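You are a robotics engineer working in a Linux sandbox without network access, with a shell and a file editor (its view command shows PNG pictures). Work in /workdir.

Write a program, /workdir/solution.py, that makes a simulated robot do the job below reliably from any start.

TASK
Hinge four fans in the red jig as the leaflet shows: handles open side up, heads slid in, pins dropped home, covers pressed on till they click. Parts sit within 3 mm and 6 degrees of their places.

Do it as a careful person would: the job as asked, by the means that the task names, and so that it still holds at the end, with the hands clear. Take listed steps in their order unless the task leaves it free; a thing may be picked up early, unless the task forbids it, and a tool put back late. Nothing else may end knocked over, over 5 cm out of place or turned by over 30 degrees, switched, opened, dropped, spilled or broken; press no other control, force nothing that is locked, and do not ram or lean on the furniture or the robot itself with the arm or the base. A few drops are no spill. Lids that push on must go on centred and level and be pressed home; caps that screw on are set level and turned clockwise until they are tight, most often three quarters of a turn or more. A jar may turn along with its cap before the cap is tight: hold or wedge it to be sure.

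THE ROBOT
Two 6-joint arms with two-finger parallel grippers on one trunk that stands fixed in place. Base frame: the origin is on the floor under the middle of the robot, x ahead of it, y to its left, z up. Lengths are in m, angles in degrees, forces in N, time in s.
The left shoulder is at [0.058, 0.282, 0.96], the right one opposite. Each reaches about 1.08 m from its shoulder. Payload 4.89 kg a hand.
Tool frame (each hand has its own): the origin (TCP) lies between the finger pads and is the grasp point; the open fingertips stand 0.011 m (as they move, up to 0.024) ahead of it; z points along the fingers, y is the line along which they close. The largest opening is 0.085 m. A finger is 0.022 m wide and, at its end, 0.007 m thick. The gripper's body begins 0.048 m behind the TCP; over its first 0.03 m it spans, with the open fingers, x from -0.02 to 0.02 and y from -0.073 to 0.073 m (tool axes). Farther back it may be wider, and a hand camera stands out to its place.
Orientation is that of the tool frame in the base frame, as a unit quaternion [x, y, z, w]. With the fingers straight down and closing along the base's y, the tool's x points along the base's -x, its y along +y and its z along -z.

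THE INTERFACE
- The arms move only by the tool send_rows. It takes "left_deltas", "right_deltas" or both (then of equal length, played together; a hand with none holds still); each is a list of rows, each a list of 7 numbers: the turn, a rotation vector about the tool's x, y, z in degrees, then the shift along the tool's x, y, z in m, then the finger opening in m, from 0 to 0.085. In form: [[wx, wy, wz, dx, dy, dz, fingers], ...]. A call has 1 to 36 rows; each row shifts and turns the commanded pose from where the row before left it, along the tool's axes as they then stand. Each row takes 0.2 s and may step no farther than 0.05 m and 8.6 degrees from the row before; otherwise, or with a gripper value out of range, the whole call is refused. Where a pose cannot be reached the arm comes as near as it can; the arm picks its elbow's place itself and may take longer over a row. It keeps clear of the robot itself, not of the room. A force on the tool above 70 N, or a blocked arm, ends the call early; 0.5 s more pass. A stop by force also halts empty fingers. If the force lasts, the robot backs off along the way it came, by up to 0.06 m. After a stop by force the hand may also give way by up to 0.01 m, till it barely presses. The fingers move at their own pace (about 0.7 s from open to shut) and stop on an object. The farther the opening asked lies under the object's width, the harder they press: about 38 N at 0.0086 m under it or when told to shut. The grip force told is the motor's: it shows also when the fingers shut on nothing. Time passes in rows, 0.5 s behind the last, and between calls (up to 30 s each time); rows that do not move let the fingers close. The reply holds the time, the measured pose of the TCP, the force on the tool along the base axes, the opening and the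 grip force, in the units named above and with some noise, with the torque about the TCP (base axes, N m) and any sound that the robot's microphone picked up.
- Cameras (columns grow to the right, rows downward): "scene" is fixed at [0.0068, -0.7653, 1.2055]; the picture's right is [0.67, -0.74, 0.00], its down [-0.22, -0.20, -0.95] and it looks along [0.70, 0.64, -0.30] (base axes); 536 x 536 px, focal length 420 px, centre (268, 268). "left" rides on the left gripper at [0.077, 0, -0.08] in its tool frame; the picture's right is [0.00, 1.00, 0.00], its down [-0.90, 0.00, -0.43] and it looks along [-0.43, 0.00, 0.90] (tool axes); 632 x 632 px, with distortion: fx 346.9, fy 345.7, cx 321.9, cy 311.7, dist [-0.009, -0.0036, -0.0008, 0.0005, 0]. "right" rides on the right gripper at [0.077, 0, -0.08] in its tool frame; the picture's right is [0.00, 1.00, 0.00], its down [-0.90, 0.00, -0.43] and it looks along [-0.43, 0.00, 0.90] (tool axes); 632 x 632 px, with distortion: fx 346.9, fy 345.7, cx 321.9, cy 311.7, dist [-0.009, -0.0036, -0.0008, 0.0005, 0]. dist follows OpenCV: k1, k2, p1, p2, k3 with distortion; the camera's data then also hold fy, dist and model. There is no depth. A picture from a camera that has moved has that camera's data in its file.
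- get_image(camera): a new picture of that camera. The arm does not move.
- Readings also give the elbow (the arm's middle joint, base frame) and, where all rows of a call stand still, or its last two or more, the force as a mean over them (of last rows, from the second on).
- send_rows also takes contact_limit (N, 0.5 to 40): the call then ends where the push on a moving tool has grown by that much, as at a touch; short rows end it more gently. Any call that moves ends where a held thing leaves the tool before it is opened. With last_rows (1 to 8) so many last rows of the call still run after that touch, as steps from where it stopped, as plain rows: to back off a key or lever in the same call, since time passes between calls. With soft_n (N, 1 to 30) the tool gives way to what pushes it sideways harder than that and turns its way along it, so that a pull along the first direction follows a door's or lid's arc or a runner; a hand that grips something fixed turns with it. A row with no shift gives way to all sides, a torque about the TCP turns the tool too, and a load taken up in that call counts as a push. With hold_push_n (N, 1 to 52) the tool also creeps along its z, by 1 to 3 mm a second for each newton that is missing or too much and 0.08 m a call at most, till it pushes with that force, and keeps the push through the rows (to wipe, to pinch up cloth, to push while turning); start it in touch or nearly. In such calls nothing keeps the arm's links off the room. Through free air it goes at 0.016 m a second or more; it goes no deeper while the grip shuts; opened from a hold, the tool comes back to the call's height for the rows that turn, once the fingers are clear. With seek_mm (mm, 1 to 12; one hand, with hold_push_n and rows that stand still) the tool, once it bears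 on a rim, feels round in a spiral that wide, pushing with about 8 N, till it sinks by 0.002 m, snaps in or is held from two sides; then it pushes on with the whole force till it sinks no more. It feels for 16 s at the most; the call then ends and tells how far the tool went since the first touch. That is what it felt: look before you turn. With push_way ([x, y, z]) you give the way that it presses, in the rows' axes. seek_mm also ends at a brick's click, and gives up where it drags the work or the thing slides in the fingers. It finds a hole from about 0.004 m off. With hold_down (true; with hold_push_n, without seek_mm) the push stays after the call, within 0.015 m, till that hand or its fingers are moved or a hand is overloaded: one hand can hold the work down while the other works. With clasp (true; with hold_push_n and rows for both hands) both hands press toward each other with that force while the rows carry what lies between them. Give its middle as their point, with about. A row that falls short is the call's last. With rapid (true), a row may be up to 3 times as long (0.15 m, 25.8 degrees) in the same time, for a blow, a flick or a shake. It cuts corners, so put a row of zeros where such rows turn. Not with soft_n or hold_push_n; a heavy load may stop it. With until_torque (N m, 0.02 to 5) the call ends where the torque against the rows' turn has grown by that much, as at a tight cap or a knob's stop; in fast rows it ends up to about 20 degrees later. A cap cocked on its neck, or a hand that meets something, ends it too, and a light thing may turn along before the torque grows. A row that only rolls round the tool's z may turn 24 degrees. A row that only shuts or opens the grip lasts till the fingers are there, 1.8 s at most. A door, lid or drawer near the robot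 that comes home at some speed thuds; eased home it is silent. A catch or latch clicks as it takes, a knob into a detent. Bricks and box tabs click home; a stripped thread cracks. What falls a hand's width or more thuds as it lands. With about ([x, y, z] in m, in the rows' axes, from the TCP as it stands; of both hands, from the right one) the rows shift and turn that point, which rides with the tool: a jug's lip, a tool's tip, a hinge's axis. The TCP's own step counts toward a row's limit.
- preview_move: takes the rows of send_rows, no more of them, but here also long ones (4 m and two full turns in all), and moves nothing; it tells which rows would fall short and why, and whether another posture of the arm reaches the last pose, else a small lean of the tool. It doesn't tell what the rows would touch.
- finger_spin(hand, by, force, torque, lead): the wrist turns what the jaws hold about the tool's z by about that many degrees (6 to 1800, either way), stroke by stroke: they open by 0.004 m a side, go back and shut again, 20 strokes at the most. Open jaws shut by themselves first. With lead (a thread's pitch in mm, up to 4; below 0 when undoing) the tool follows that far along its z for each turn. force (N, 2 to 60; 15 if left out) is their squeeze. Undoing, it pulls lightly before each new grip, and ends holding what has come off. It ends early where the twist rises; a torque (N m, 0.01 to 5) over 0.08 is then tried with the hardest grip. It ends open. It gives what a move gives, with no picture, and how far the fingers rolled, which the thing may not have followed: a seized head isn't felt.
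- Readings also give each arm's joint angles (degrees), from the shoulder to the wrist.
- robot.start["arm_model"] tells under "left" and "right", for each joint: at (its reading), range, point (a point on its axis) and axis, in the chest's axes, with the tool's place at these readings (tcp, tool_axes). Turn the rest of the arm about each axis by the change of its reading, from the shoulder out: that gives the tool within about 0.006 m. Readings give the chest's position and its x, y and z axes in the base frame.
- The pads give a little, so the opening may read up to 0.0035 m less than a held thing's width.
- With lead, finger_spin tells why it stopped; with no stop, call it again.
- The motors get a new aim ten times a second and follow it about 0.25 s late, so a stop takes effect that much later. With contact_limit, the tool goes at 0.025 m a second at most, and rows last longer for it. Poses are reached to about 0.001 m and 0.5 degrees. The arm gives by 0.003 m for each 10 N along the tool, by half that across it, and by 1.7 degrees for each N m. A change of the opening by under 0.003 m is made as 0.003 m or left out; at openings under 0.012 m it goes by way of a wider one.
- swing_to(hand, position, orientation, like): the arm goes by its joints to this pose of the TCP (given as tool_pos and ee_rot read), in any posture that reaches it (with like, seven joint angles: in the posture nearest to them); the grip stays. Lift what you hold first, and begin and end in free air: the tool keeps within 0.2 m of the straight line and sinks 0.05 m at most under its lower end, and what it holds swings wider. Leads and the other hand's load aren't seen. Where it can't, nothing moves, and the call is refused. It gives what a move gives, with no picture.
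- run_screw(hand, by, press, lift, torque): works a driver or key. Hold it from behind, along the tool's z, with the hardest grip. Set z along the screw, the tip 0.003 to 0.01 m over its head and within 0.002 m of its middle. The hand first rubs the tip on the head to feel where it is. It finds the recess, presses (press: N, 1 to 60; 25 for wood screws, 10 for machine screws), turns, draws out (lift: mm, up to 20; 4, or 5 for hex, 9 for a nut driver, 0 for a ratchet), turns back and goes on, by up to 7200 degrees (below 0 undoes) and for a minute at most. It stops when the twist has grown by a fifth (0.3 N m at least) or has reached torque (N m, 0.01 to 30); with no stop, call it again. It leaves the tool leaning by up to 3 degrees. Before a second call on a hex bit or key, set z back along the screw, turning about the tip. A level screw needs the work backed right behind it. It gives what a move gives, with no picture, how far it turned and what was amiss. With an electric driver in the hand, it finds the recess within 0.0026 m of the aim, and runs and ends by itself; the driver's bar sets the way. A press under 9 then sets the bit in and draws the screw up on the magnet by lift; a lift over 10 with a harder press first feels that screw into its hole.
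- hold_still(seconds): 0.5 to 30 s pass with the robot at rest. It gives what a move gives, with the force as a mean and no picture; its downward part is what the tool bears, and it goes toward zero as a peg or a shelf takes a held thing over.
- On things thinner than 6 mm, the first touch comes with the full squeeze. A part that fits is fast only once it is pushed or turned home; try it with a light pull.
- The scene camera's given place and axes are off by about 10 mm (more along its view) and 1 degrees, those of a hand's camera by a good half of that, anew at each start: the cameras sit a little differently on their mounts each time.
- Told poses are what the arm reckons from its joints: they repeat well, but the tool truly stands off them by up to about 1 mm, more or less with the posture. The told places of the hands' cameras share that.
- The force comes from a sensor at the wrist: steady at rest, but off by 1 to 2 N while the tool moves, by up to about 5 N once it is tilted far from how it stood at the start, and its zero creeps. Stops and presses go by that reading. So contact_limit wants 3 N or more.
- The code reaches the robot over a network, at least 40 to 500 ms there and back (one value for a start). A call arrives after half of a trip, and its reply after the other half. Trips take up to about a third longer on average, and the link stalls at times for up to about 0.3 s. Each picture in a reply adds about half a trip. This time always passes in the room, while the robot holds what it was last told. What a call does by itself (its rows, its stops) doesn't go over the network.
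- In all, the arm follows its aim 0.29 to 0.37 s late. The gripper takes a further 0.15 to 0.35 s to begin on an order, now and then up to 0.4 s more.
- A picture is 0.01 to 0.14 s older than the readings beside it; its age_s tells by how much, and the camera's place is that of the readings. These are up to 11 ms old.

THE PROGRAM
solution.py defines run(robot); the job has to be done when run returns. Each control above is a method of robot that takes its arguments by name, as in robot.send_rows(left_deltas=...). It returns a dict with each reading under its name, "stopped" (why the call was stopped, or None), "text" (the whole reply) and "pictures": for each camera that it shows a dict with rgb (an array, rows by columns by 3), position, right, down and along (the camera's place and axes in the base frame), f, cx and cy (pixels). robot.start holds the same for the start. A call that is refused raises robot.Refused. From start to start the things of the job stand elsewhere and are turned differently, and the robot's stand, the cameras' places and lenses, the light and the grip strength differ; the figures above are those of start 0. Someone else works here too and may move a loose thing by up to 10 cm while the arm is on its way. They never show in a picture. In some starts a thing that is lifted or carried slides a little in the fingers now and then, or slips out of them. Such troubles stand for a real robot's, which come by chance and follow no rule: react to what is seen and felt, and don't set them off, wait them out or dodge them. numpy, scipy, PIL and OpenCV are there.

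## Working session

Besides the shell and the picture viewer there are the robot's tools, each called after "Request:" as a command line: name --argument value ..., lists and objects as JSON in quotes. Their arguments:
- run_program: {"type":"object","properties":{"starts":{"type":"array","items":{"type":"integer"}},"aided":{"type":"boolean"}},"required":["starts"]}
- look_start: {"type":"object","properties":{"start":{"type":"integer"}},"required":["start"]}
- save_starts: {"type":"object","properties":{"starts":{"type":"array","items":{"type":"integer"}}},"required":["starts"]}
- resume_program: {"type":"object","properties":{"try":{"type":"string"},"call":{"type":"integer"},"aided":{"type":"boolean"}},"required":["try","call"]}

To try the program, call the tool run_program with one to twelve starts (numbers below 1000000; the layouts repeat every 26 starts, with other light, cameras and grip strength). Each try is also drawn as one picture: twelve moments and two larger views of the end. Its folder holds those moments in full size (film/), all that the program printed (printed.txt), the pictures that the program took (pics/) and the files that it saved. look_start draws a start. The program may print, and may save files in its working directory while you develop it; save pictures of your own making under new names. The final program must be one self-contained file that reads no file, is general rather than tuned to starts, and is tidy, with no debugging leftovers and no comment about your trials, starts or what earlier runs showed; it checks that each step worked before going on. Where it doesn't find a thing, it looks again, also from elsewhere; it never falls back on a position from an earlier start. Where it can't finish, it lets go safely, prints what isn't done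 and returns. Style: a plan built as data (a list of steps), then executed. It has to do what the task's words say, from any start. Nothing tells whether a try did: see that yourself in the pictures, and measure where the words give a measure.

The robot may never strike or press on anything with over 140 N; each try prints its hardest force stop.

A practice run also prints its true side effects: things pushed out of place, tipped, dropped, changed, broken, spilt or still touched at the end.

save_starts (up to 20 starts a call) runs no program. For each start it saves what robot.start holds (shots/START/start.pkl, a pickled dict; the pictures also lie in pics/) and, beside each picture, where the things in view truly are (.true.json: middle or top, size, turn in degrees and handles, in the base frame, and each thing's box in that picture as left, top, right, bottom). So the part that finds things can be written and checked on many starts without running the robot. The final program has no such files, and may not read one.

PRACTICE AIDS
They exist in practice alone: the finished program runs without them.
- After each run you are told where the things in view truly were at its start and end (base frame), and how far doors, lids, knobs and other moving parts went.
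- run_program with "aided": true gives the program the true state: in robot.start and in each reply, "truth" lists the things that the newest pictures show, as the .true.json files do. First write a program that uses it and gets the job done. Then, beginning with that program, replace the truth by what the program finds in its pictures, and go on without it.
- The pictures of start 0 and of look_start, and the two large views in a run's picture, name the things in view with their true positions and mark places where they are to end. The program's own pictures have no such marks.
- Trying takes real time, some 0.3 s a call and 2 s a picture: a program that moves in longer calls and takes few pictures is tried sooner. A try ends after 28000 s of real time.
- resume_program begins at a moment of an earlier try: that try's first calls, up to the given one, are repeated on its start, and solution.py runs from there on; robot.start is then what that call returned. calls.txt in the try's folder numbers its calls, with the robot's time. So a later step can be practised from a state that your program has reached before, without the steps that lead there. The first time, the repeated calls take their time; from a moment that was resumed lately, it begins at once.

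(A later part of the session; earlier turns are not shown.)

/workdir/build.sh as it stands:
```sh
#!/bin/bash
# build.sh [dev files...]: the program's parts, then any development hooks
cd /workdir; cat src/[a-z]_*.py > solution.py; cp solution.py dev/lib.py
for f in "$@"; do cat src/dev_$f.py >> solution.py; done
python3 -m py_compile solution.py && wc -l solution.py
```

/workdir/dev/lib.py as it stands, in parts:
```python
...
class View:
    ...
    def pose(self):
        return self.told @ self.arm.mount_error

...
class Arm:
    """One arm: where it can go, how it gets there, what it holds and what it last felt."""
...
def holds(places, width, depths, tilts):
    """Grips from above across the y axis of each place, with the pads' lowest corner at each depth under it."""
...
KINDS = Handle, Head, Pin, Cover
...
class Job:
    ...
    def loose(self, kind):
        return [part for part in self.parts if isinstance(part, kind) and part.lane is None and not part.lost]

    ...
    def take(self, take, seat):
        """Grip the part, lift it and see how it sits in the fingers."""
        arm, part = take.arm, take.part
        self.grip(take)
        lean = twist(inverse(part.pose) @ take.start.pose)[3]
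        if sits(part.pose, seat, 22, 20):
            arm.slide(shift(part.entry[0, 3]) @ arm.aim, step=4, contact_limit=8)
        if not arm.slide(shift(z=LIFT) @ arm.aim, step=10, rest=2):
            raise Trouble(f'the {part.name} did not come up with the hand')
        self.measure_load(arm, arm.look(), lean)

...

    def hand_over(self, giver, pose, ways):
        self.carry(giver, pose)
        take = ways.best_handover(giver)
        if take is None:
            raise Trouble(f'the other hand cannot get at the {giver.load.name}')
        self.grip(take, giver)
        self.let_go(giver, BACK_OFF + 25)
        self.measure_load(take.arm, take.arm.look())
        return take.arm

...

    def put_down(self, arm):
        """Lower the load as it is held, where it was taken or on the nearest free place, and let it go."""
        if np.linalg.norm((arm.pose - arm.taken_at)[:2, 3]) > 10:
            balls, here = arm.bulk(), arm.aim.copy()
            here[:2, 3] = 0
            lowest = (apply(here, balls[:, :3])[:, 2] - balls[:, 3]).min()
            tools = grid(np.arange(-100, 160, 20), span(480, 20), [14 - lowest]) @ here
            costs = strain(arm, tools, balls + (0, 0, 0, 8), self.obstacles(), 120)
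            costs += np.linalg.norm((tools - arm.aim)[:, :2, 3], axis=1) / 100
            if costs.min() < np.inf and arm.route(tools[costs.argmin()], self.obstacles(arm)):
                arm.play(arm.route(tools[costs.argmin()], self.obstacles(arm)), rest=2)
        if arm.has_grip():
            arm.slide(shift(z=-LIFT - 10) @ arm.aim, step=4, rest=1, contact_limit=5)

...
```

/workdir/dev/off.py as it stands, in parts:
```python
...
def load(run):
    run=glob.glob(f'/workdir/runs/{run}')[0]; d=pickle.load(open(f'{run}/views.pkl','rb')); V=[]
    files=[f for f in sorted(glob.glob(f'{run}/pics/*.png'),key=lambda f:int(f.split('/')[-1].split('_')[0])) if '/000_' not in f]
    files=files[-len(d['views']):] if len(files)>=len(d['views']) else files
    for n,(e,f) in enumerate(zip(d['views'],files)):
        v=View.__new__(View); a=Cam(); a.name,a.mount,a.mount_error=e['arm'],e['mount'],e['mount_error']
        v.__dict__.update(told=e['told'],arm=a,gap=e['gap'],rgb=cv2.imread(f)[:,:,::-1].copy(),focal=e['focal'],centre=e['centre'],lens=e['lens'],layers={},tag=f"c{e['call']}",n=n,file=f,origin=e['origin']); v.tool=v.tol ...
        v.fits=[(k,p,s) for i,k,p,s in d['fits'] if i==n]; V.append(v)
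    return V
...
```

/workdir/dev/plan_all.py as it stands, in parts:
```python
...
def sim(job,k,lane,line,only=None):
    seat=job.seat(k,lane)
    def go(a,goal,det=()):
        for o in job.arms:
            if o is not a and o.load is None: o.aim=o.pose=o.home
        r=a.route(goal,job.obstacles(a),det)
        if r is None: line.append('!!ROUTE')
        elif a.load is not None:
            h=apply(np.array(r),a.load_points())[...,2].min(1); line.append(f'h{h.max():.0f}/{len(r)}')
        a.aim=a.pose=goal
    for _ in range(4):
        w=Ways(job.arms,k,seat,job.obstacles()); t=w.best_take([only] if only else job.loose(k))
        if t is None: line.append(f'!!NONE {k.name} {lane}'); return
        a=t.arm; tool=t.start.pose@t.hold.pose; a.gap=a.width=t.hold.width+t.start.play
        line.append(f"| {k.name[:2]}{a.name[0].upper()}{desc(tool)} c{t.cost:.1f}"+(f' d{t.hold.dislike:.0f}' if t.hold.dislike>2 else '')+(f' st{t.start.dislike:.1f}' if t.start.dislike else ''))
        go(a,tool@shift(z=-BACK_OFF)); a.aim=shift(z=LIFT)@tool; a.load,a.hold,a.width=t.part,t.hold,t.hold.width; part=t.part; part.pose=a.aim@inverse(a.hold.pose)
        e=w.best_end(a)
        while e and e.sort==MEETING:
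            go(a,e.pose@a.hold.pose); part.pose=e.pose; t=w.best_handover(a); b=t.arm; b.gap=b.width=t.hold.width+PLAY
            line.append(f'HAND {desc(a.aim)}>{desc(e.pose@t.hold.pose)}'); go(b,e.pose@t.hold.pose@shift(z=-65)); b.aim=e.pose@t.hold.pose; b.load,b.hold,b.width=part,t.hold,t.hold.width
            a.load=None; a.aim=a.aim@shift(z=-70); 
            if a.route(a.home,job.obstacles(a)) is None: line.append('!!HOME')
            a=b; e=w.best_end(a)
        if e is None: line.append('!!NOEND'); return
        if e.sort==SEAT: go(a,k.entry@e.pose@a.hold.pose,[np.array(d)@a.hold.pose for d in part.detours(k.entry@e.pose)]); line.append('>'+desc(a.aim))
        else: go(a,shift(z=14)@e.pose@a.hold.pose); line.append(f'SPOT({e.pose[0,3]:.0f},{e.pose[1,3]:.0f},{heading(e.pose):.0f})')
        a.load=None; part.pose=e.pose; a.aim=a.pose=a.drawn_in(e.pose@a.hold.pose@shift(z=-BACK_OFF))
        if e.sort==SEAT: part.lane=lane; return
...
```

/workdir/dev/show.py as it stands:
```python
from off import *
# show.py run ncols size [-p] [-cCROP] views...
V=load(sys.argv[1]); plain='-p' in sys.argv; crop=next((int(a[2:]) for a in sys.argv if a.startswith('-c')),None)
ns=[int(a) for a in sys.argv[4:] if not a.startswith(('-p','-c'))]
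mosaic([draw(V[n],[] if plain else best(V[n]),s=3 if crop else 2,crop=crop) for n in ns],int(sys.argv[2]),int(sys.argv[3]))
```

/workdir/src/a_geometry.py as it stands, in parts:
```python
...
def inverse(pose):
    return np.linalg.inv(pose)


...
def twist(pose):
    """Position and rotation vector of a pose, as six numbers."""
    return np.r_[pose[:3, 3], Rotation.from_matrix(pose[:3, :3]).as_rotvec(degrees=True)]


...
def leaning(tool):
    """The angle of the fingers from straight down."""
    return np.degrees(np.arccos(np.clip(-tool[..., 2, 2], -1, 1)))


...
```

```bash
cd /workdir/dev; (python3 plan_all.py $(seq 0 12) > p1.txt &  python3 plan_all.py $(seq 13 25) > p2.txt; wait); cat p1.txt p2.txt | sed 's/| heR.*| co.*| co.*| co.*| co/... /' | cut -c1-330; grep -c '!!' p1.txt p2.txt; cat p1.txt p2.txt | grep -o '| \(he\|pi\|co\)[^|]*' | awk '{split($4,a,"/"); h=substr(a[1],2)+0; c=substr($3,2)+0; if (h>72 || c>3 || NF>5) print}' | sort | uniq -c | sort -rn | head -20
```

```text
0 (809, -170) 6s | haR24f c3.3 h43/48 >24 | haL24 c2.6 h44/44 >24 | haL22 c4.2 st2.2 h48/41 >12 | haL12 c7.9 h42/14 SPOT(-61,476,180) | haL0 c1.1 h43/59 >0f ... L10 c1.2 h71/36 >10
1 (809, -170) 7s | haR24 c1.8 h55/48 >24 | haR24 c1.7 h43/40 >24 | haL24 c8.6 h39/25 SPOT(20,368,90) | haL12 c1.2 h43/34 >12 | haL35 c16.1 st7.6 h84/24 SPOT(-61,476,0) | haL0 c0.8 h43/34 >0 ... L10 c1.2 h71/36 >10
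2 (809, -220) 6s | haR0f c1.0 h45/73 >0 | haR24 c1.8 h43/41 >24 | haL24 c1.8 h43/37 >24 | haL28 c16.0 st5.4 h28/13 SPOT(47,341,-30) | haL12 c0.9 h43/31 >12 ... L10 c1.3 h71/35 >10
3 (809, -270) 5s | haR33 c4.0 h54/51 >33 | haR35 c7.7 st1.2 h54/44 >33 | haR48 c8.8 h45/35 >48 | haL33 c9.7 h30/15 SPOT(-88,476,-120) | haR12f c1.2 h43/36 >12 ... R0 c1.1 h71/35 >0
4 (809, -120) 5s | haR24 c2.5 h55/49 >24 | haL24 c2.9 h55/45 >24 | haL12 c0.9 h43/40 >12 | haL18f c2.7 st1.2 h43/35 >12 ... L0 c1.2 h71/34 >0
5 (809, -170) 5s | haR24 c1.6 h46/48 >24 | haL24 c2.6 h44/44 >24 | haL12 c1.1 h43/37 >12 | haL28f c7.3 st5.4 h43/36 >0 ... L10 c1.2 h71/36 >10
6 (759, -270) 4s | haR0f c1.1 h43/44 >0 | haR12 c1.5 h43/42 >12 | haL24f c1.9 h43/40 >24 | haL24 c2.4 h46/37 >24 ... R0 c1.1 h71/34 >0
7 (759, -170) 5s | haR12 c0.9 h43/45 >12 | haL24 c1.6 h43/44 >24 | haL12 c0.8 h43/39 >12 | haL24 c7.8 h31/26 SPOT(20,260,60) | haL0 c0.7 h43/27 >0 ... L0 c1.1 h71/35 >0
8 (759, -120) 5s | haR12 c1.3 h43/47 >12 | haL12 c0.9 h43/42 >12 | haL24 c1.5 h43/37 >24 | haL14 c1.5 st0.3 h43/35 >12 ... L0 c1.1 h71/34 >0
9 (809, -270) 5s | haR12 c0.9 h54/47 >12 | haR12 c0.9 h43/43 >12 | haR12f c2.5 h43/65 >12 | haL33f c5.9 st3.7 h92/64 >24f ... R0 c1.1 h71/34 >0
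10 (809, -170) 5s | haR24 c1.6 h43/48 >24 | haL24 c2.6 h52/44 >24 | haL24 c2.7 h44/38 >24 | haL12f c7.3 h30/25 SPOT(-61,476,0) | haL0 c0.8 h43/35 >0 ... L10 c1.2 h71/36 >10
11 (809, -120) 5s | haR24 c2.6 h44/49 >24 | haL24 c1.7 h49/42 >24 | haL12f c1.9 h43/39 >12 | haL24 c8.7 h64/25 SPOT(20,314,90) | haL0 c0.8 h43/27 >0 ... L0 c1.2 h71/35 >0
12 (709, -170) 4s | haR12 c0.8 h43/48 >12 | haL12 c2.0 h43/68 >12f | haL0 c0.9 h43/40 >0 | haL24 c2.3 h66/38 >24 ... L0 c1.1 h71/34 >0
13 (809, -120) 5s | haR33 c2.7 h44/51 >33 | haL24 c1.7 h43/41 >24 | haL22 c3.6 st2.2 h64/42 >12 | haL0 c1.6 h43/34 >0f ... L0 c1.2 h71/34 >0
14 (809, -120) 7s | haR33 c2.7 h44/51 >33 | haL24 c3.3 h43/44 >24 | haL12 c7.5 h30/18 SPOT(-61,476,180) | haL12 c1.1 h43/64 >12f | haL27 c10.7 st1.2 h28/14 SPOT(47,368,-120) | haL0f c0.8 h43/29 >0 ... L0 c1.2 h71/36 >0
15 (759, -270) 5s | haR0f c0.9 h43/47 >0 | haR12 c1.0 h43/43 >12 | haR24 c3.1 h43/40 >24 | haL13 c3.0 st1.2 h43/33 >0 ... R0 c1.1 h71/33 >0
16 (709, -220) 5s | haR0 c0.6 h43/48 >0 | haR12 c0.8 h43/43 >12 | haL12f c1.7 h43/40 >12 | haL7 c1.7 st0.3 h43/34 >0 ... R0 c1.1 h71/35 >0
17 (759, -120) 5s | haR24f c2.0 h43/48 >24 | haL12 c1.0 h43/40 >12 | haL0 c0.9 h43/63 >0f | haL18 c4.5 st2.2 h43/39 >0 ... L0 c1.1 h71/35 >0
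18 (709, -220) 6s | haR0f c0.9 h43/73 >0 | haR0 c0.9 h43/38 >0 | haL14 c1.2 st0.3 h43/40 >12 | haL26f c6.2 st3.7 h68/41 >12 ... R0 c1.1 h71/35 >0
19 (809, -120) 5s | haR24 c1.8 h43/49 >24 | haL24 c1.9 h43/43 >24 | haL24 c1.9 h111/45 >24 | haL33 c9.4 h106/25 SPOT(20,314,90) | haL0 c0.8 h43/27 >0 ... L0 c1.2 h71/35 >0
20 (809, -220) 6s | haR24 c1.6 h43/49 >24 | haR33 c3.3 h44/41 >33 | haL25 c2.2 st0.3 h69/41 >24 | haL25 c2.2 st0.3 h43/35 >24 ... L10 c1.3 h71/35 >10
21 (759, -220) 5s | haR12 c1.8 h43/43 >12 | haR24 c2.5 h44/43 >24 | haL24f c1.8 h43/38 >24 | haL24 c8.5 h74/16 SPOT(47,341,-120) | haL0f c0.9 h43/29 >0 ... R0 c1.2 h71/35 >0
22 (809, -120) 5s | haR33 c3.5 h45/50 >33 | haL24 c1.6 h43/44 >24 | haL12 c1.6 h43/40 >12 | haL7 c3.0 st0.3 h43/34 >0 ... L0 c1.2 h71/35 >0
23 (759, -220) 6s | haR12 c1.0 h43/46 >12 | haR24 c2.5 h43/41 >24 | haL12 c1.0 h43/39 >12 | haL26 c12.6 st3.7 h80/22 SPOT(-61,476,0) | haL0 c0.7 h43/35 >0 ... R0 c1.2 h71/34 >0
24 (759, -270) 7s | haR12 c0.8 h69/49 >12 | haR12 c0.8 h43/44 >12 | haL34 c4.2 st0.3 h49/42 >33 | haL27 c9.1 st1.2 h76/20 SPOT(20,260,120) | haR0f c0.8 h43/26 >0 ... R0 c1.1 h71/34 >0
25 (759, -120) 5s | haR24 c1.9 h43/49 >24 | haL12 c0.9 h43/43 >12 | haL12 c0.9 h43/39 >12 | haL14 c1.7 st0.3 h43/35 >12 ... L0 c1.1 h71/34 >0
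p1.txt:0
p2.txt:0
      1 | heR9 c0.6 h73/31 >9 
      1 | heR18 c1.5 h73/32 >18 
      1 | heR18 c1.5 h73/31 >18 
```

```bash
cd /workdir; cat > src/dev_common.py <<'E'


import pickle, builtins, time, traceback, functools
np.set_printoptions(precision=2, suppress=True, linewidth=200)
_log = open('out.txt', 'w'); _calls = [0]; _views = []; _fits = []; _searches = []
_t = [0]
def say(*a): builtins.print(f'[{_calls[0]} {_t[0]:.0f}]', *a, file=_log, flush=True)
_look = Arm.look
def _logged(self):
    v = _look(self); _calls[0] += 1; v.n = len(_views); v.meta = dict(told=v.told, arm=self.name, gap=self.width, focal=v.focal, centre=v.centre, lens=v.lens, mount=self.mount, mount_error=self.mount_error, call=_calls[0], origin=self.origin)
    _views.append(v.meta); return v
Arm.look = _logged
_read = Arm.read
def _read2(self, reply):
    _read(self, reply)
    if reply is not self.robot.start: _calls[0] += 1
    _t[0] = reply['t']
    h = [l for l in reply['text'].splitlines() if l.startswith('heard')]
    if reply['stopped'] or h: say('   ', self.name, 'STOP' if reply['stopped'] else '', (reply['stopped'] or '').replace('the force on the tool changed by as much as was asked; the commanded pose now lies on the row\'s line, as far along as the tool got','touch').replace('; the commanded pose is now the measured one',''), *h, 'at', self.pose[:3,3], 'F', self.force, 'w', round(self.width,1))
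Arm.read = _read2
_fit = fit
def _name(shape): return next((k.name for k in KINDS if k.shape is shape), 'jig')
def fit(shape, pose, views, *a, **k):
    f = _fit(shape, pose, views, *a, **k)
    if len(views) == 1 and hasattr(views[0], 'n'): _fits.append((views[0].n, _name(shape), f.pose, f.score, f.count))
    return f
def _wrap(cls, name, show):
    old = getattr(cls, name)
    @functools.wraps(old)
    def new(*a, **k):
        pre = show(a, None, None)
        r = old(*a, **k)
        show(a, r, pre if pre is not None else True)
        return r
    setattr(cls, name, new)
def _eul(p): return np.r_[p[:3,3], Rotation.from_matrix(p[:3,:3]).as_euler('xyz', degrees=True)].round(1)
def _s_see(a, r, pre):
    if pre is None: return a[1].pose
    f = max((f for f in _fits if f[0] == a[2].n and f[1] == a[1].name), key=lambda f: f[3])
    say(f'  see {a[1].name} v{a[2].n}', _eul(a[1].pose), 'd', twist(inverse(pre) @ a[1].pose), 'sc', round(f[3], 2), f[4])
def _s_load(a, r, pre):
    if pre is None: return a[1].hold.pose
    say(f'  load {a[1].load.name} v{a[2].n} d', twist(pre @ inverse(a[1].hold.pose)), 'sc', [round(float(f[3]), 2) for f in _fits[-2:]], 'w', round(a[1].width, 1))
def _s_grip(a, r, pre):
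    t = a[1]
    if pre is None: say(f' grip {t.part.name} {t.arm.name} cost {t.cost:.1f} at', _eul(t.part.pose), 'start', round(t.start.dislike, 1), t.start.play, 'hold', t.part.holds.index(t.hold), round(t.hold.dislike, 1), 'lean', round(leaning(t.start.pose @ t.hold.pose)))
def _s_ease(a, r, pre):
    if pre is not None: say('  ease left', round(r, 2), twist(inverse(a[2]) @ a[1].load.pose)[:3], 'F', a[1].force)
def _s_press(a, r, pre):
    if pre is not None: say('  press', a[2], 'N: height over seat', np.round(r, 2))
def _s_end(a, r, pre):
    if pre is not None and (r is None or r.sort): say('  END', r and (['seat', 'spot', 'meeting'][r.sort], round(r.cost, 1)), r and _eul(r.pose))
def _s_survey(a, r, pre):
    if pre is not None: say('survey', a[1].name, [tuple(np.round(_eul(p.pose)[[0,1,2,5]]).astype(int).tolist()) for p in a[0].loose(a[1])])
def _s_search(a, r, pre):
    if pre is None:
        say('SEARCH', a[1].name, _eul(a[1].pose), 'from v', len(_views))
        _searches.append(dict(kind=a[1].name, pose=a[1].pose, first=len(_views), parts=[(p.name, p.pose, p.lane) for p in a[0].parts if not p.lost], fixed=[(b.low, b.high, b.pose, b.radius) for b in a[0].fixed]))
    else:
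        say('FOUND' if not a[1].lost else 'NOT FOUND', a[1].name, _eul(a[1].pose), 'to v', len(_views) - 1)
        _searches[-1].update(last=len(_views), found=None if a[1].lost else a[1].pose)
def _s_named(name):
    def show(a, r, pre):
        if pre is None: say(' ', name.upper())
    return show
for _c, _n, _f in ((Job,'see',_s_see),(Job,'measure_load',_s_load),(Job,'grip',_s_grip),(Job,'ease',_s_ease),(Job,'press',_s_press),(Ways,'best_end',_s_end),(Job,'survey',_s_survey),(Job,'search',_s_search)): _wrap(_c, _n, _f)
for _n in ('put_down', 'drag', 'hand_over'):
    if hasattr(Job, _n): _wrap(Job, _n, _s_named(_n))
def _step(name):
    f = getattr(Job, name)
    @functools.wraps(f)
    def g(job, *a):
        say('STEP', name, *[getattr(x, 'name', x) for x in a]); _jobs[:] = [job]
        try: return f(job, *a)
        except Trouble as e: say('TROUBLE', e); raise
    setattr(Job, name, g)
_jobs = []
for _n in {s[0].__name__ for s in PLAN}: _step(_n)
PLAN = [(getattr(Job, s[0].__name__),) + tuple(s[1:]) for s in PLAN]
_run = run
def run(robot):
    try: _run(robot)
    except Exception: say(traceback.format_exc()); raise
    finally:
        for a in _jobs[0].arms: say(a.name, 'jig', twist(inverse(a.origin)), 'mount', twist(a.mount_error))
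        say('RESULT', sum(s in _jobs[0].done for s in PLAN), 'of', len(PLAN))
        pickle.dump(dict(views=_views, fits=_fits, searches=_searches), open('views.pkl', 'wb'))
E
sed -i 's/v.fits=\[(k,p,s) for i,k,p,s in d\[.fits.\] if i==n\]/v.fits=[f[1:4] for f in d["fits"] if f[0]==n]/' dev/off.py; ./build.sh common
```

```text
1733 solution.py
```

Request:
run_program --starts '[24]'

```text
start 24: the program ran to its end; ended at 733 s after 364 calls; force stops 0; side effects: none; picture: runs/018_start24/film.png
truly, at the start (base frame, m): open fan handle middle [0.847, -0.003, 0.779], turned 0.0 degrees; loose fan head middle [0.772, -0.489, 0.792], turned 4.0 degrees; hinge pin middle [0.657, -0.18, 0.78], turned -94.0 degrees; open fan handle middle [0.826, 0.043, 0.779], turned -1.0 degrees; loose fan head middle [0.897, -0.48, 0.792], turned 4.0 degrees; hinge pin middle [0.654, -0.22, 0.78], turned -94.0 degrees; open fan handle middle [0.917, 0.107, 0.779], turned 1.0 degrees; loose fan head middle [0.779, -0.579, 0.792], turned 4.0 degrees; hinge pin middle [0.652, -0.26, 0.78], turned -94.0 degrees; open fan handle middle [0.949, 0.147, 0.779], turned -177.0 degrees; loose fan head middle [0.903, -0.57, 0.792], turned 4.0 degrees; hinge pin middle [0.649, -0.299, 0.78], turned -94.0 degrees; grey handle cover middle [0.671, 0.016, 0.774], turned -1.0 degrees; grey handle cover middle [0.672, 0.067, 0.774], turned -1.0 degrees; grey handle cover middle [0.673, 0.118, 0.774], turned -1.0 degrees; grey handle cover middle [0.674, 0.169, 0.774], turned -2.0 degrees
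truly, at the end (base frame, m): open fan handle middle [0.759, -0.356, 0.794], turned 0.0 degrees; loose fan head middle [0.836, -0.18, 0.794], turned 0.0 degrees; hinge pin middle [0.805, -0.085, 0.797], turned -109.0 degrees; open fan handle middle [0.759, -0.265, 0.794], turned 0.0 degrees; loose fan head middle [0.836, -0.089, 0.794], turned 0.0 degrees; hinge pin middle [0.805, -0.176, 0.797], turned -107.0 degrees; open fan handle middle [0.759, -0.175, 0.794], turned 0.0 degrees; loose fan head middle [0.836, -0.27, 0.794], turned 0.0 degrees; open fan handle middle [0.759, -0.085, 0.794], turned 0.0 degrees; loose fan head middle [0.836, -0.36, 0.794], turned 0.0 degrees; grey handle cover middle [0.759, -0.356, 0.814], turned 0.0 degrees; grey handle cover middle [0.759, -0.265, 0.814], turned 0.0 degrees; grey handle cover middle [0.759, -0.175, 0.814], turned 0.0 degrees; grey handle cover middle [0.759, -0.085, 0.814], turned 0.0 degrees; spray bottle trigger middle [0.77, 0.436, 0.985], turned to -0.0 degrees (shut 0.0, open 20.0); spray bottle middle [0.77, 0.4, 0.895], turned -90.0 degrees
truly, parts that move: spray bottle trigger turns from 0 (shut) to 20 (open) degrees: -0 at the start, -0 to -0 on the way, -0 at the end; kitchen scale tare button slides from 0 (shut) to 2 (open) mm: -0 at the start, -0 to -0 on the way, -0 at the end
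```

```bash
cd /workdir; cat runs/018_start24/printed.txt; grep -v "see handle\|^.*ease left" runs/018_start24/out.txt | cut -c1-170 | awk 'NR>11' | head -120
```

```text
[51 107] STEP mount handle -135.0
[51 107]  grip handle right cost 0.8 at [ 87.4 217.3   0.4  -0.1  -0.1  -0.3] start 0.0 10.0 hold 56 0.0 lean 12
[61 133]   load handle v26 d [-0.28 -0.38  0.06 -0.39 -0.06 -0.04] sc [0.96, 0.96] w 20.7
[64 144]   load handle v27 d [-0.    0.06  0.02  0.17 -0.03  0.01] sc [0.97, 0.97] w 20.7
[69 152] STEP mount handle -45.0
[69 152]  grip handle right cost 0.8 at [ 66.9 263.8   0.3   0.    0.   -0.7] start 0.0 10.0 hold 56 0.0 lean 12
[76 166]   load handle v30 d [ 0.43  0.18  0.95  0.69  0.1  -0.09] sc [0.96, 0.96] w 21.3
[79 177]   load handle v31 d [-0.03 -0.02 -0.   -0.01 -0.01  0.04] sc [0.96, 0.96] w 20.7
[84 184] STEP mount handle 45.0
[84 184]  grip handle left cost 3.4 at [157.  327.3   0.6  -0.   -0.    0.8] start 1.0 4.0 hold 56 0.0 lean 12
[94 208]   load handle v34 d [ 0.13  0.29  0.05  0.39 -0.23  0.08] sc [0.88, 0.88] w 20.7
[97 218]   load handle v35 d [-0.08 -0.01 -0.    0.    0.01 -0.03] sc [0.97, 0.97] w 20.7
[102 226] STEP mount handle 135.0
[102 226]  grip handle left cost 8.6 at [ 189.4  367.9    0.6   -0.     0.  -176.6] start 0.0 10.0 hold 8 0.7 lean 12
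[109 240]   load handle v38 d [-1.02 -0.09  0.27 -0.21  0.39 -0.08] sc [0.96, 0.96] w 20.7
[112 249]   load handle v39 d [-0.19  0.07  0.22 -0.02  0.18 -0.01] sc [0.96, 0.96] w 20.7
[114 252]     left STOP stopped in row 6 (left hand): touch at [-20.29 135.1   63.73] F [-0.1 -0.9 -1.1] w 20.7
[118 257]   load handle v40 d [ 0.64  0.15  1.2   0.22 -1.72  0.09] sc [0.96, 0.95] w 20.7
[124 266]   load handle v41 d [ 0.78  0.07  0.76  0.08 -1.94  0.04] sc [0.95, 0.95] w 20.7
[130 275]   load handle v42 d [ 1.21 -0.04  1.11 -0.07 -2.52  0.02] sc [0.87, 0.88] w 20.7
[135 282] STEP mount head 135.0
[135 282]  grip head right cost 0.6 at [ 149.5 -259.6   32.3   -0.2   -0.     3.2] start 0.0 10.0 hold 76 0.0 lean 9
[140 300]   see head v44 [ 149.9 -258.8   32.3   -0.2    0.3    4. ] d [ 0.4   0.81 -0.05  0.05  0.35  0.72] sc 0.87 98
[145 308]   load head v45 d [ 0.55 -0.22  0.25  0.45 -0.21 -0.07] sc [0.89, 0.89] w 54.7
[147 314]   load head v46 d [ 0.03 -0.04 -0.01 -0.2  -0.03 -0.03] sc [0.83, 0.84] w 54.7
[153 324]   see head v47 [ 87.7 130.9  34.4   0.    0.   -0.1] d [-1.3   0.11 -0.17 -0.02  0.01 -0.27] sc 0.93 57
[153 324] STEP mount head 45.0
[153 324]  grip head right cost 0.4 at [  24.8 -268.3   32.4   -0.3    0.2    3.5] start 0.0 10.0 hold 80 0.0 lean 0
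[155 330]   see head v48 [  25.1 -267.5   32.    -0.2    0.4    3.8] d [ 0.33  0.83 -0.37  0.09  0.2   0.28] sc 0.91 79
[160 337]   load head v49 d [ 0.24 -0.23 -0.35  0.56 -0.39 -0.03] sc [0.88, 0.88] w 54.7
[162 343]   load head v50 d [-0.01 -0.05 -0.2  -0.31  0.13  0.1 ] sc [0.82, 0.83] w 54.7
[165 348]     right STOP stopped in row 8 (right hand): touch at [87.67 40.85 53.44] F [ 1.1 -0.3 -0.4] w 54.7
[168 352]   see head v51 [88.  40.5 34.4 -0.1  0.2 -0.2] d [-0.37 -0.09 -0.03  0.02  0.01 -0.41] sc 0.93 57
[168 352] STEP mount head -45.0
[168 352]  grip head right cost 0.5 at [  31.2 -357.6   32.1    0.2    0.4    4.2] start 0.0 10.0 hold 80 0.0 lean 0
[170 358]   see head v52 [  31.5 -357.5   31.9    0.2    0.3    3.9] d [ 0.32  0.06 -0.18 -0.02 -0.16 -0.32] sc 0.94 80
[175 365]   load head v53 d [-0.41 -0.19 -0.42  0.16 -0.21 -0.07] sc [0.92, 0.92] w 54.7
[177 371]   load head v54 d [-0.08 -0.05  0.34  0.07  0.17 -0.06] sc [0.94, 0.94] w 54.7
[180 377]     right STOP stopped in row 8 (right hand): touch at [ 88.1  -48.75  53.47] F [ 0.2  0.7 -0.2] w 54.7
[183 380]   see head v55 [ 88.  -49.4  34.   -0.1   0.1  -0. ] d [-0.6  -0.34 -0.28  0.   -0.    0.08] sc 0.96 55
[183 380] STEP mount head -135.0
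[183 380]  grip head right cost 0.5 at [ 155.9 -348.7   32.2    0.2    0.1    4.2] start 0.0 10.0 hold 80 0.0 lean 0
[185 386]   see head v56 [ 156.2 -348.5   31.8    0.2    0.3    4. ] d [ 0.24  0.24 -0.31  0.    0.23 -0.28] sc 0.94 79
[190 392]   load head v57 d [-0.18 -0.16  0.03  0.44 -0.1   0.01] sc [0.87, 0.87] w 54.7
[192 397]   load head v58 d [-0.16 -0.17  0.4  -0.19  0.07 -0.12] sc [0.88, 0.88] w 54.7
[195 403]     right STOP stopped in row 8 (right hand): touch at [  88.13 -139.35   52.3 ] F [ 1.2 -0.6  0.8] w 54.7
[198 406]   see head v59 [  87.9 -139.6   34.     0.     0.1    0.1] d [-0.57  0.05 -0.05 -0.   -0.01  0.01] sc 0.96 55
[198 406] STEP mount pin 135.0
[198 406]  grip pin right cost 1.5 at [-102.4   40.5   35.9   -0.3   -0.2    0. ] start 0.0 10.0 hold 4 0.0 lean 8
[200 411]   see pin v60 [-102.5   40.5   35.9    0.5   -0.3   -0. ] d [-0.07 -0.02 -0.03  0.78 -0.09 -0.  ] sc 0.6 130
[205 418]   load pin v61 d [-0.04  0.03  0.69 -1.96 -0.53  0.  ] sc [0.72, 0.42] w 6.8
[207 424]   load pin v62 d [ 0.2  -0.13  1.66  0.42  1.95  0.06] sc [0.57, 0.5] w 6.8
[215 438]     right STOP stopped in row 9 (right hand): touch at [ 45.42 135.47  78.38] F [0.1 0.8 1.1] w 0.0
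[217 442]   press 8 N: height over seat -0.49
[217 442] STEP mount pin 45.0
[217 442]  grip pin right cost 1.5 at [-105.     0.6   36.1   -0.3   -0.     0. ] start 0.0 10.0 hold 4 0.0 lean 8
[219 447]   see pin v64 [-105.1    0.7   36.    -1.1   -0.2    0. ] d [-0.07  0.13 -0.06 -0.72 -0.15  0.  ] sc 0.56 133
[224 454]   load pin v65 d [-0.08 -0.16 -0.02  1.84 -0.87  0.  ] sc [0.8, 0.42] w 6.8
[226 458]   load pin v66 d [ 0.07 -0.72  0.58  1.52  0.73 -0.05] sc [0.68, 0.71] w 6.8
[234 472]     right STOP stopped in row 9 (right hand): touch at [46.35 44.78 78.31] F [-0.9 -0.9  1.3] w 0.0
[236 476]   press 8 N: height over seat -0.3
[236 476] STEP mount pin -45.0
[236 476]  grip pin right cost 1.4 at [-107.4  -39.5   36.    -0.1   -0.3    0. ] start 0.0 10.0 hold 4 0.0 lean 8
[238 480]   see pin v68 [-107.5  -39.4   35.9    1.1   -0.4   -0. ] d [-0.07  0.03 -0.02  1.25 -0.14 -0.01] sc 0.53 136
[243 488]   load pin v69 d [-0.02 -0.11  1.89 -1.29 -0.6  -0.  ] sc [0.88, 0.47] w 6.8
[245 492]   load pin v70 d [-0.08  0.05 -0.9  -0.3  -0.67 -0.01] sc [0.79, 0.66] w 6.8
[253 507]     right STOP stopped in row 9 (right hand): touch at [ 45.78 -44.73  78.44] F [-0.6 -0.4  0.8] w 0.0
[255 512]   press 8 N: height over seat -0.01
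[255 512] STEP mount pin -135.0
[255 512]  grip pin right cost 1.4 at [-110.   -79.2   36.3   -0.1   -0.     0. ] start 0.0 10.0 hold 4 0.0 lean 8
[257 515]   see pin v72 [-109.9  -79.2   36.3    0.9   -0.2   -0. ] d [ 0.12 -0.02 -0.03  1.01 -0.12 -0.  ] sc 0.64 137
[262 522]   load pin v73 d [-0.07 -0.09 -0.8  -1.62 -0.91 -0.01] sc [0.88, 0.45] w 6.8
[264 528]   load pin v74 d [ 0.15 -0.1   1.64  0.33  1.89  0.05] sc [0.7, 0.7] w 6.8
[272 542]     right STOP stopped in row 9 (right hand): touch at [  45.91 -135.43   78.27] F [-0.6 -0.8  1.2] w 0.0
[274 546]   press 8 N: height over seat -0.1
[274 546] STEP mount cover -135.0
[274 546]  grip cover right cost 1.1 at [-88.1 236.2  17.1   0.   -0.   -1.1] start 0.0 10.0 hold 48 0.0 lean 0
[276 552]   see cover v76 [-88.4 236.4  17.2   0.   -0.   -1.1] d [-0.31  0.28  0.12 -0.    0.01  0.01] sc 1.0 46
[281 559]   load cover v77 d [ 0.74 -0.17  0.39 -0.04  0.42 -0.16] sc [0.97, 0.97] w 20.3
[285 573]   load cover v78 d [ 0.5  -0.06 -0.1  -0.12  0.41  0.01] sc [0.89, 0.89] w 20.3
[292 582]   see cover v79 [   0.3 -135.1   58.7   -0.    -0.3    0.2] d [-0.02  0.29  1.52 -0.03 -0.35  0.26] sc 0.91 46
[294 587]     right STOP stopped in row 5 (right hand): touch at [   0.   -135.59   82.44] F [-1.2  0.4  0.4] w 0.0
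[295 590]     right   heard: snap at [  -0.3  -135.59   80.64] F [-8.6  0.5 29.4] w 0.0
[296 591]   press 30 N: height over seat -0.74
[296 591] STEP mount cover -45.0
[296 591]  grip cover right cost 1.1 at [-87.2 287.2  17.1  -0.    0.   -0.4] start 0.0 10.0 hold 48 0.0 lean 0
[299 600]   see cover v80 [-87.6 287.4  17.2  -0.    0.   -0.5] d [-0.38  0.24  0.09 -0.    0.01 -0.05] sc 1.0 46
[304 606]   load cover v81 d [ 0.35 -0.16  0.5  -0.08  0.15 -0.06] sc [1.0, 1.0] w 20.3
[307 617]   load cover v82 d [ 0.26 -0.06 -0.07 -0.14  0.22 -0.03] sc [0.89, 0.92] w 20.3
[314 627]   see cover v83 [ -0.4 -44.2  58.7   0.1   0.2   0.3] d [-0.13  0.17  1.38  0.11  0.15  0.28] sc 0.85 46
[316 632]     right STOP stopped in row 5 (right hand): touch at [ -0.33 -45.19  82.81] F [ 0.  -1.   2.1] w 0.0
[317 635]     right   heard: snap at [ -0.03 -44.79  80.81] F [-6.5 -2.1 29.5] w 0.0
[318 636]   press 30 N: height over seat -0.7
[318 636] STEP mount cover 45.0
[318 636]  grip cover right cost 1.1 at [-86.5 338.2  17.2  -0.    0.   -0.6] start 0.0 10.0 hold 48 0.0 lean 0
[320 643]   see cover v84 [-86.6 338.2  17.3  -0.    0.   -0.6] d [-0.06  0.05  0.14 -0.    0.01 -0.03] sc 1.0 46
[325 650]   load cover v85 d [ 0.37 -0.16  0.76 -0.01  0.31 -0.05] sc [1.0, 1.0] w 20.3
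[328 660]   load cover v86 d [-0.19 -0.04  0.2  -0.26  0.14  0.03] sc [0.97, 0.92] w 20.3
[335 670]   see cover v87 [-0.6 45.  59.   0.2  0.7 -0. ] d [-0.28  0.06  1.58  0.15  0.64 -0.02] sc 0.89 46
[337 675]     right STOP stopped in row 5 (right hand): touch at [-0.65 44.81 82.58] F [-0.8 -1.2  1.8] w 0.0
[338 678]     right   heard: snap at [-0.05 45.31 80.68] F [-8.1 -1.5 30.9] w 0.0
[339 680]   press 30 N: height over seat -0.95
[339 680] STEP mount cover 135.0
[339 680]  grip cover right cost 1.3 at [-85.5 389.3  16.8  -0.   -0.   -2.1] start 0.0 10.0 hold 48 0.0 lean 0
[342 687]   see cover v88 [-85.6 389.3  17.   -0.    0.   -2.1] d [-0.1   0.    0.2  -0.    0.01  0.06] sc 1.0 46
[347 694]   load cover v89 d [ 0.33 -0.15  0.46 -0.06  0.53 -0.  ] sc [0.97, 0.97] w 20.3
[350 703]   load cover v90 d [-0.32 -0.05  0.03 -0.2  -0.11  0.  ] sc [0.97, 1.0] w 20.3
[357 713]   see cover v91 [ -0.9 135.1  59.3   0.2   0.6  -0.2] d [-0.65  0.47  1.77  0.05  0.57  0.06] sc 0.85 46
[359 718]     right STOP stopped in row 5 (right hand): touch at [ -0.58 134.71  82.75] F [ 0.  -0.5  2.7] w 0.0
[360 720]     right   heard: snap at [ -0.08 135.01  80.85] F [-7.1 -3.1 30.6] w 0.0
[361 722]   press 30 N: height over seat -0.88
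[361 722] STEP park
[364 733] right jig [ 758.73 -220.57  759.46   -0.04    0.04   -0.08] mount [1.45 2.59 5.6  0.18 0.1  0.06]
[364 733] left jig [ 758.82 -220.27  759.45   -0.04    0.05   -0.05] mount [ 3.68  0.24  7.13  0.4  -0.29 -0.1 ]
[364 733] RESULT 24 of 24
```

```bash
cd /workdir; sed -n '/STEP mount handle 135/,/STEP mount head 135/p' runs/018_start24/out.txt | cut -c1-170; cd dev; python3 show.py 018_start24 4 380 -c200 61 62 65 66 69 70 63 67
```

```text
[102 226] STEP mount handle 135.0
[102 226]  grip handle left cost 8.6 at [ 189.4  367.9    0.6   -0.     0.  -176.6] start 0.0 10.0 hold 8 0.7 lean 12
[104 233]   see handle v37 [ 189.7  367.7    0.6   -0.1    0.1 -176.7] d [-0.27  0.2   0.03 -0.    0.04 -0.07] sc 0.8 189
[109 240]   load handle v38 d [-1.02 -0.09  0.27 -0.21  0.39 -0.08] sc [0.96, 0.96] w 20.7
[112 249]   load handle v39 d [-0.19  0.07  0.22 -0.02  0.18 -0.01] sc [0.96, 0.96] w 20.7
[113 250]   ease left 0.51 [-0.32 -0.27  0.52] F [ 0.6 -0.6 -0.4]
[114 252]     left STOP stopped in row 6 (left hand): touch at [-20.29 135.1   63.73] F [-0.1 -0.9 -1.1] w 20.7
[114 252]   ease left 4.95 [-0.44 -0.24  4.94] F [-0.1 -0.9 -1.1]
[118 257]   load handle v40 d [ 0.64  0.15  1.2   0.22 -1.72  0.09] sc [0.96, 0.95] w 20.7
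[119 259]   ease left -0.03 [ 0.42  0.09 -0.04] F [ 0.1 -1.   0.3]
[120 261]   ease left 3.74 [-0.62 -0.24  3.76] F [-6.9  1.1  6.4]
[124 266]   load handle v41 d [ 0.78  0.07  0.76  0.08 -1.94  0.04] sc [0.95, 0.95] w 20.7
[125 268]   ease left 0.12 [0.36 0.38 0.17] F [ 0.5 -1.1 -0.8]
[126 270]   ease left 2.61 [-0.95 -0.51  2.64] F [-5.8 -1.   5.2]
[130 275]   load handle v42 d [ 1.21 -0.04  1.11 -0.07 -2.52  0.02] sc [0.87, 0.88] w 20.7
[131 276]   ease left 0.26 [-0.76  0.31  0.4 ] F [ 0.8 -1.5 -0.7]
[132 278]   ease left 1.49 [-0.43  0.4   1.47] F [ 0.9 -1.5  2.7]
[135 282]   see handle v43 [  0.2 135.2  15.1   0.1   0.1   0.1] d [ 0.11 -0.18 -0.08  0.06  0.05  0.05] sc 0.79 126
[135 282] STEP mount head 135.0
```

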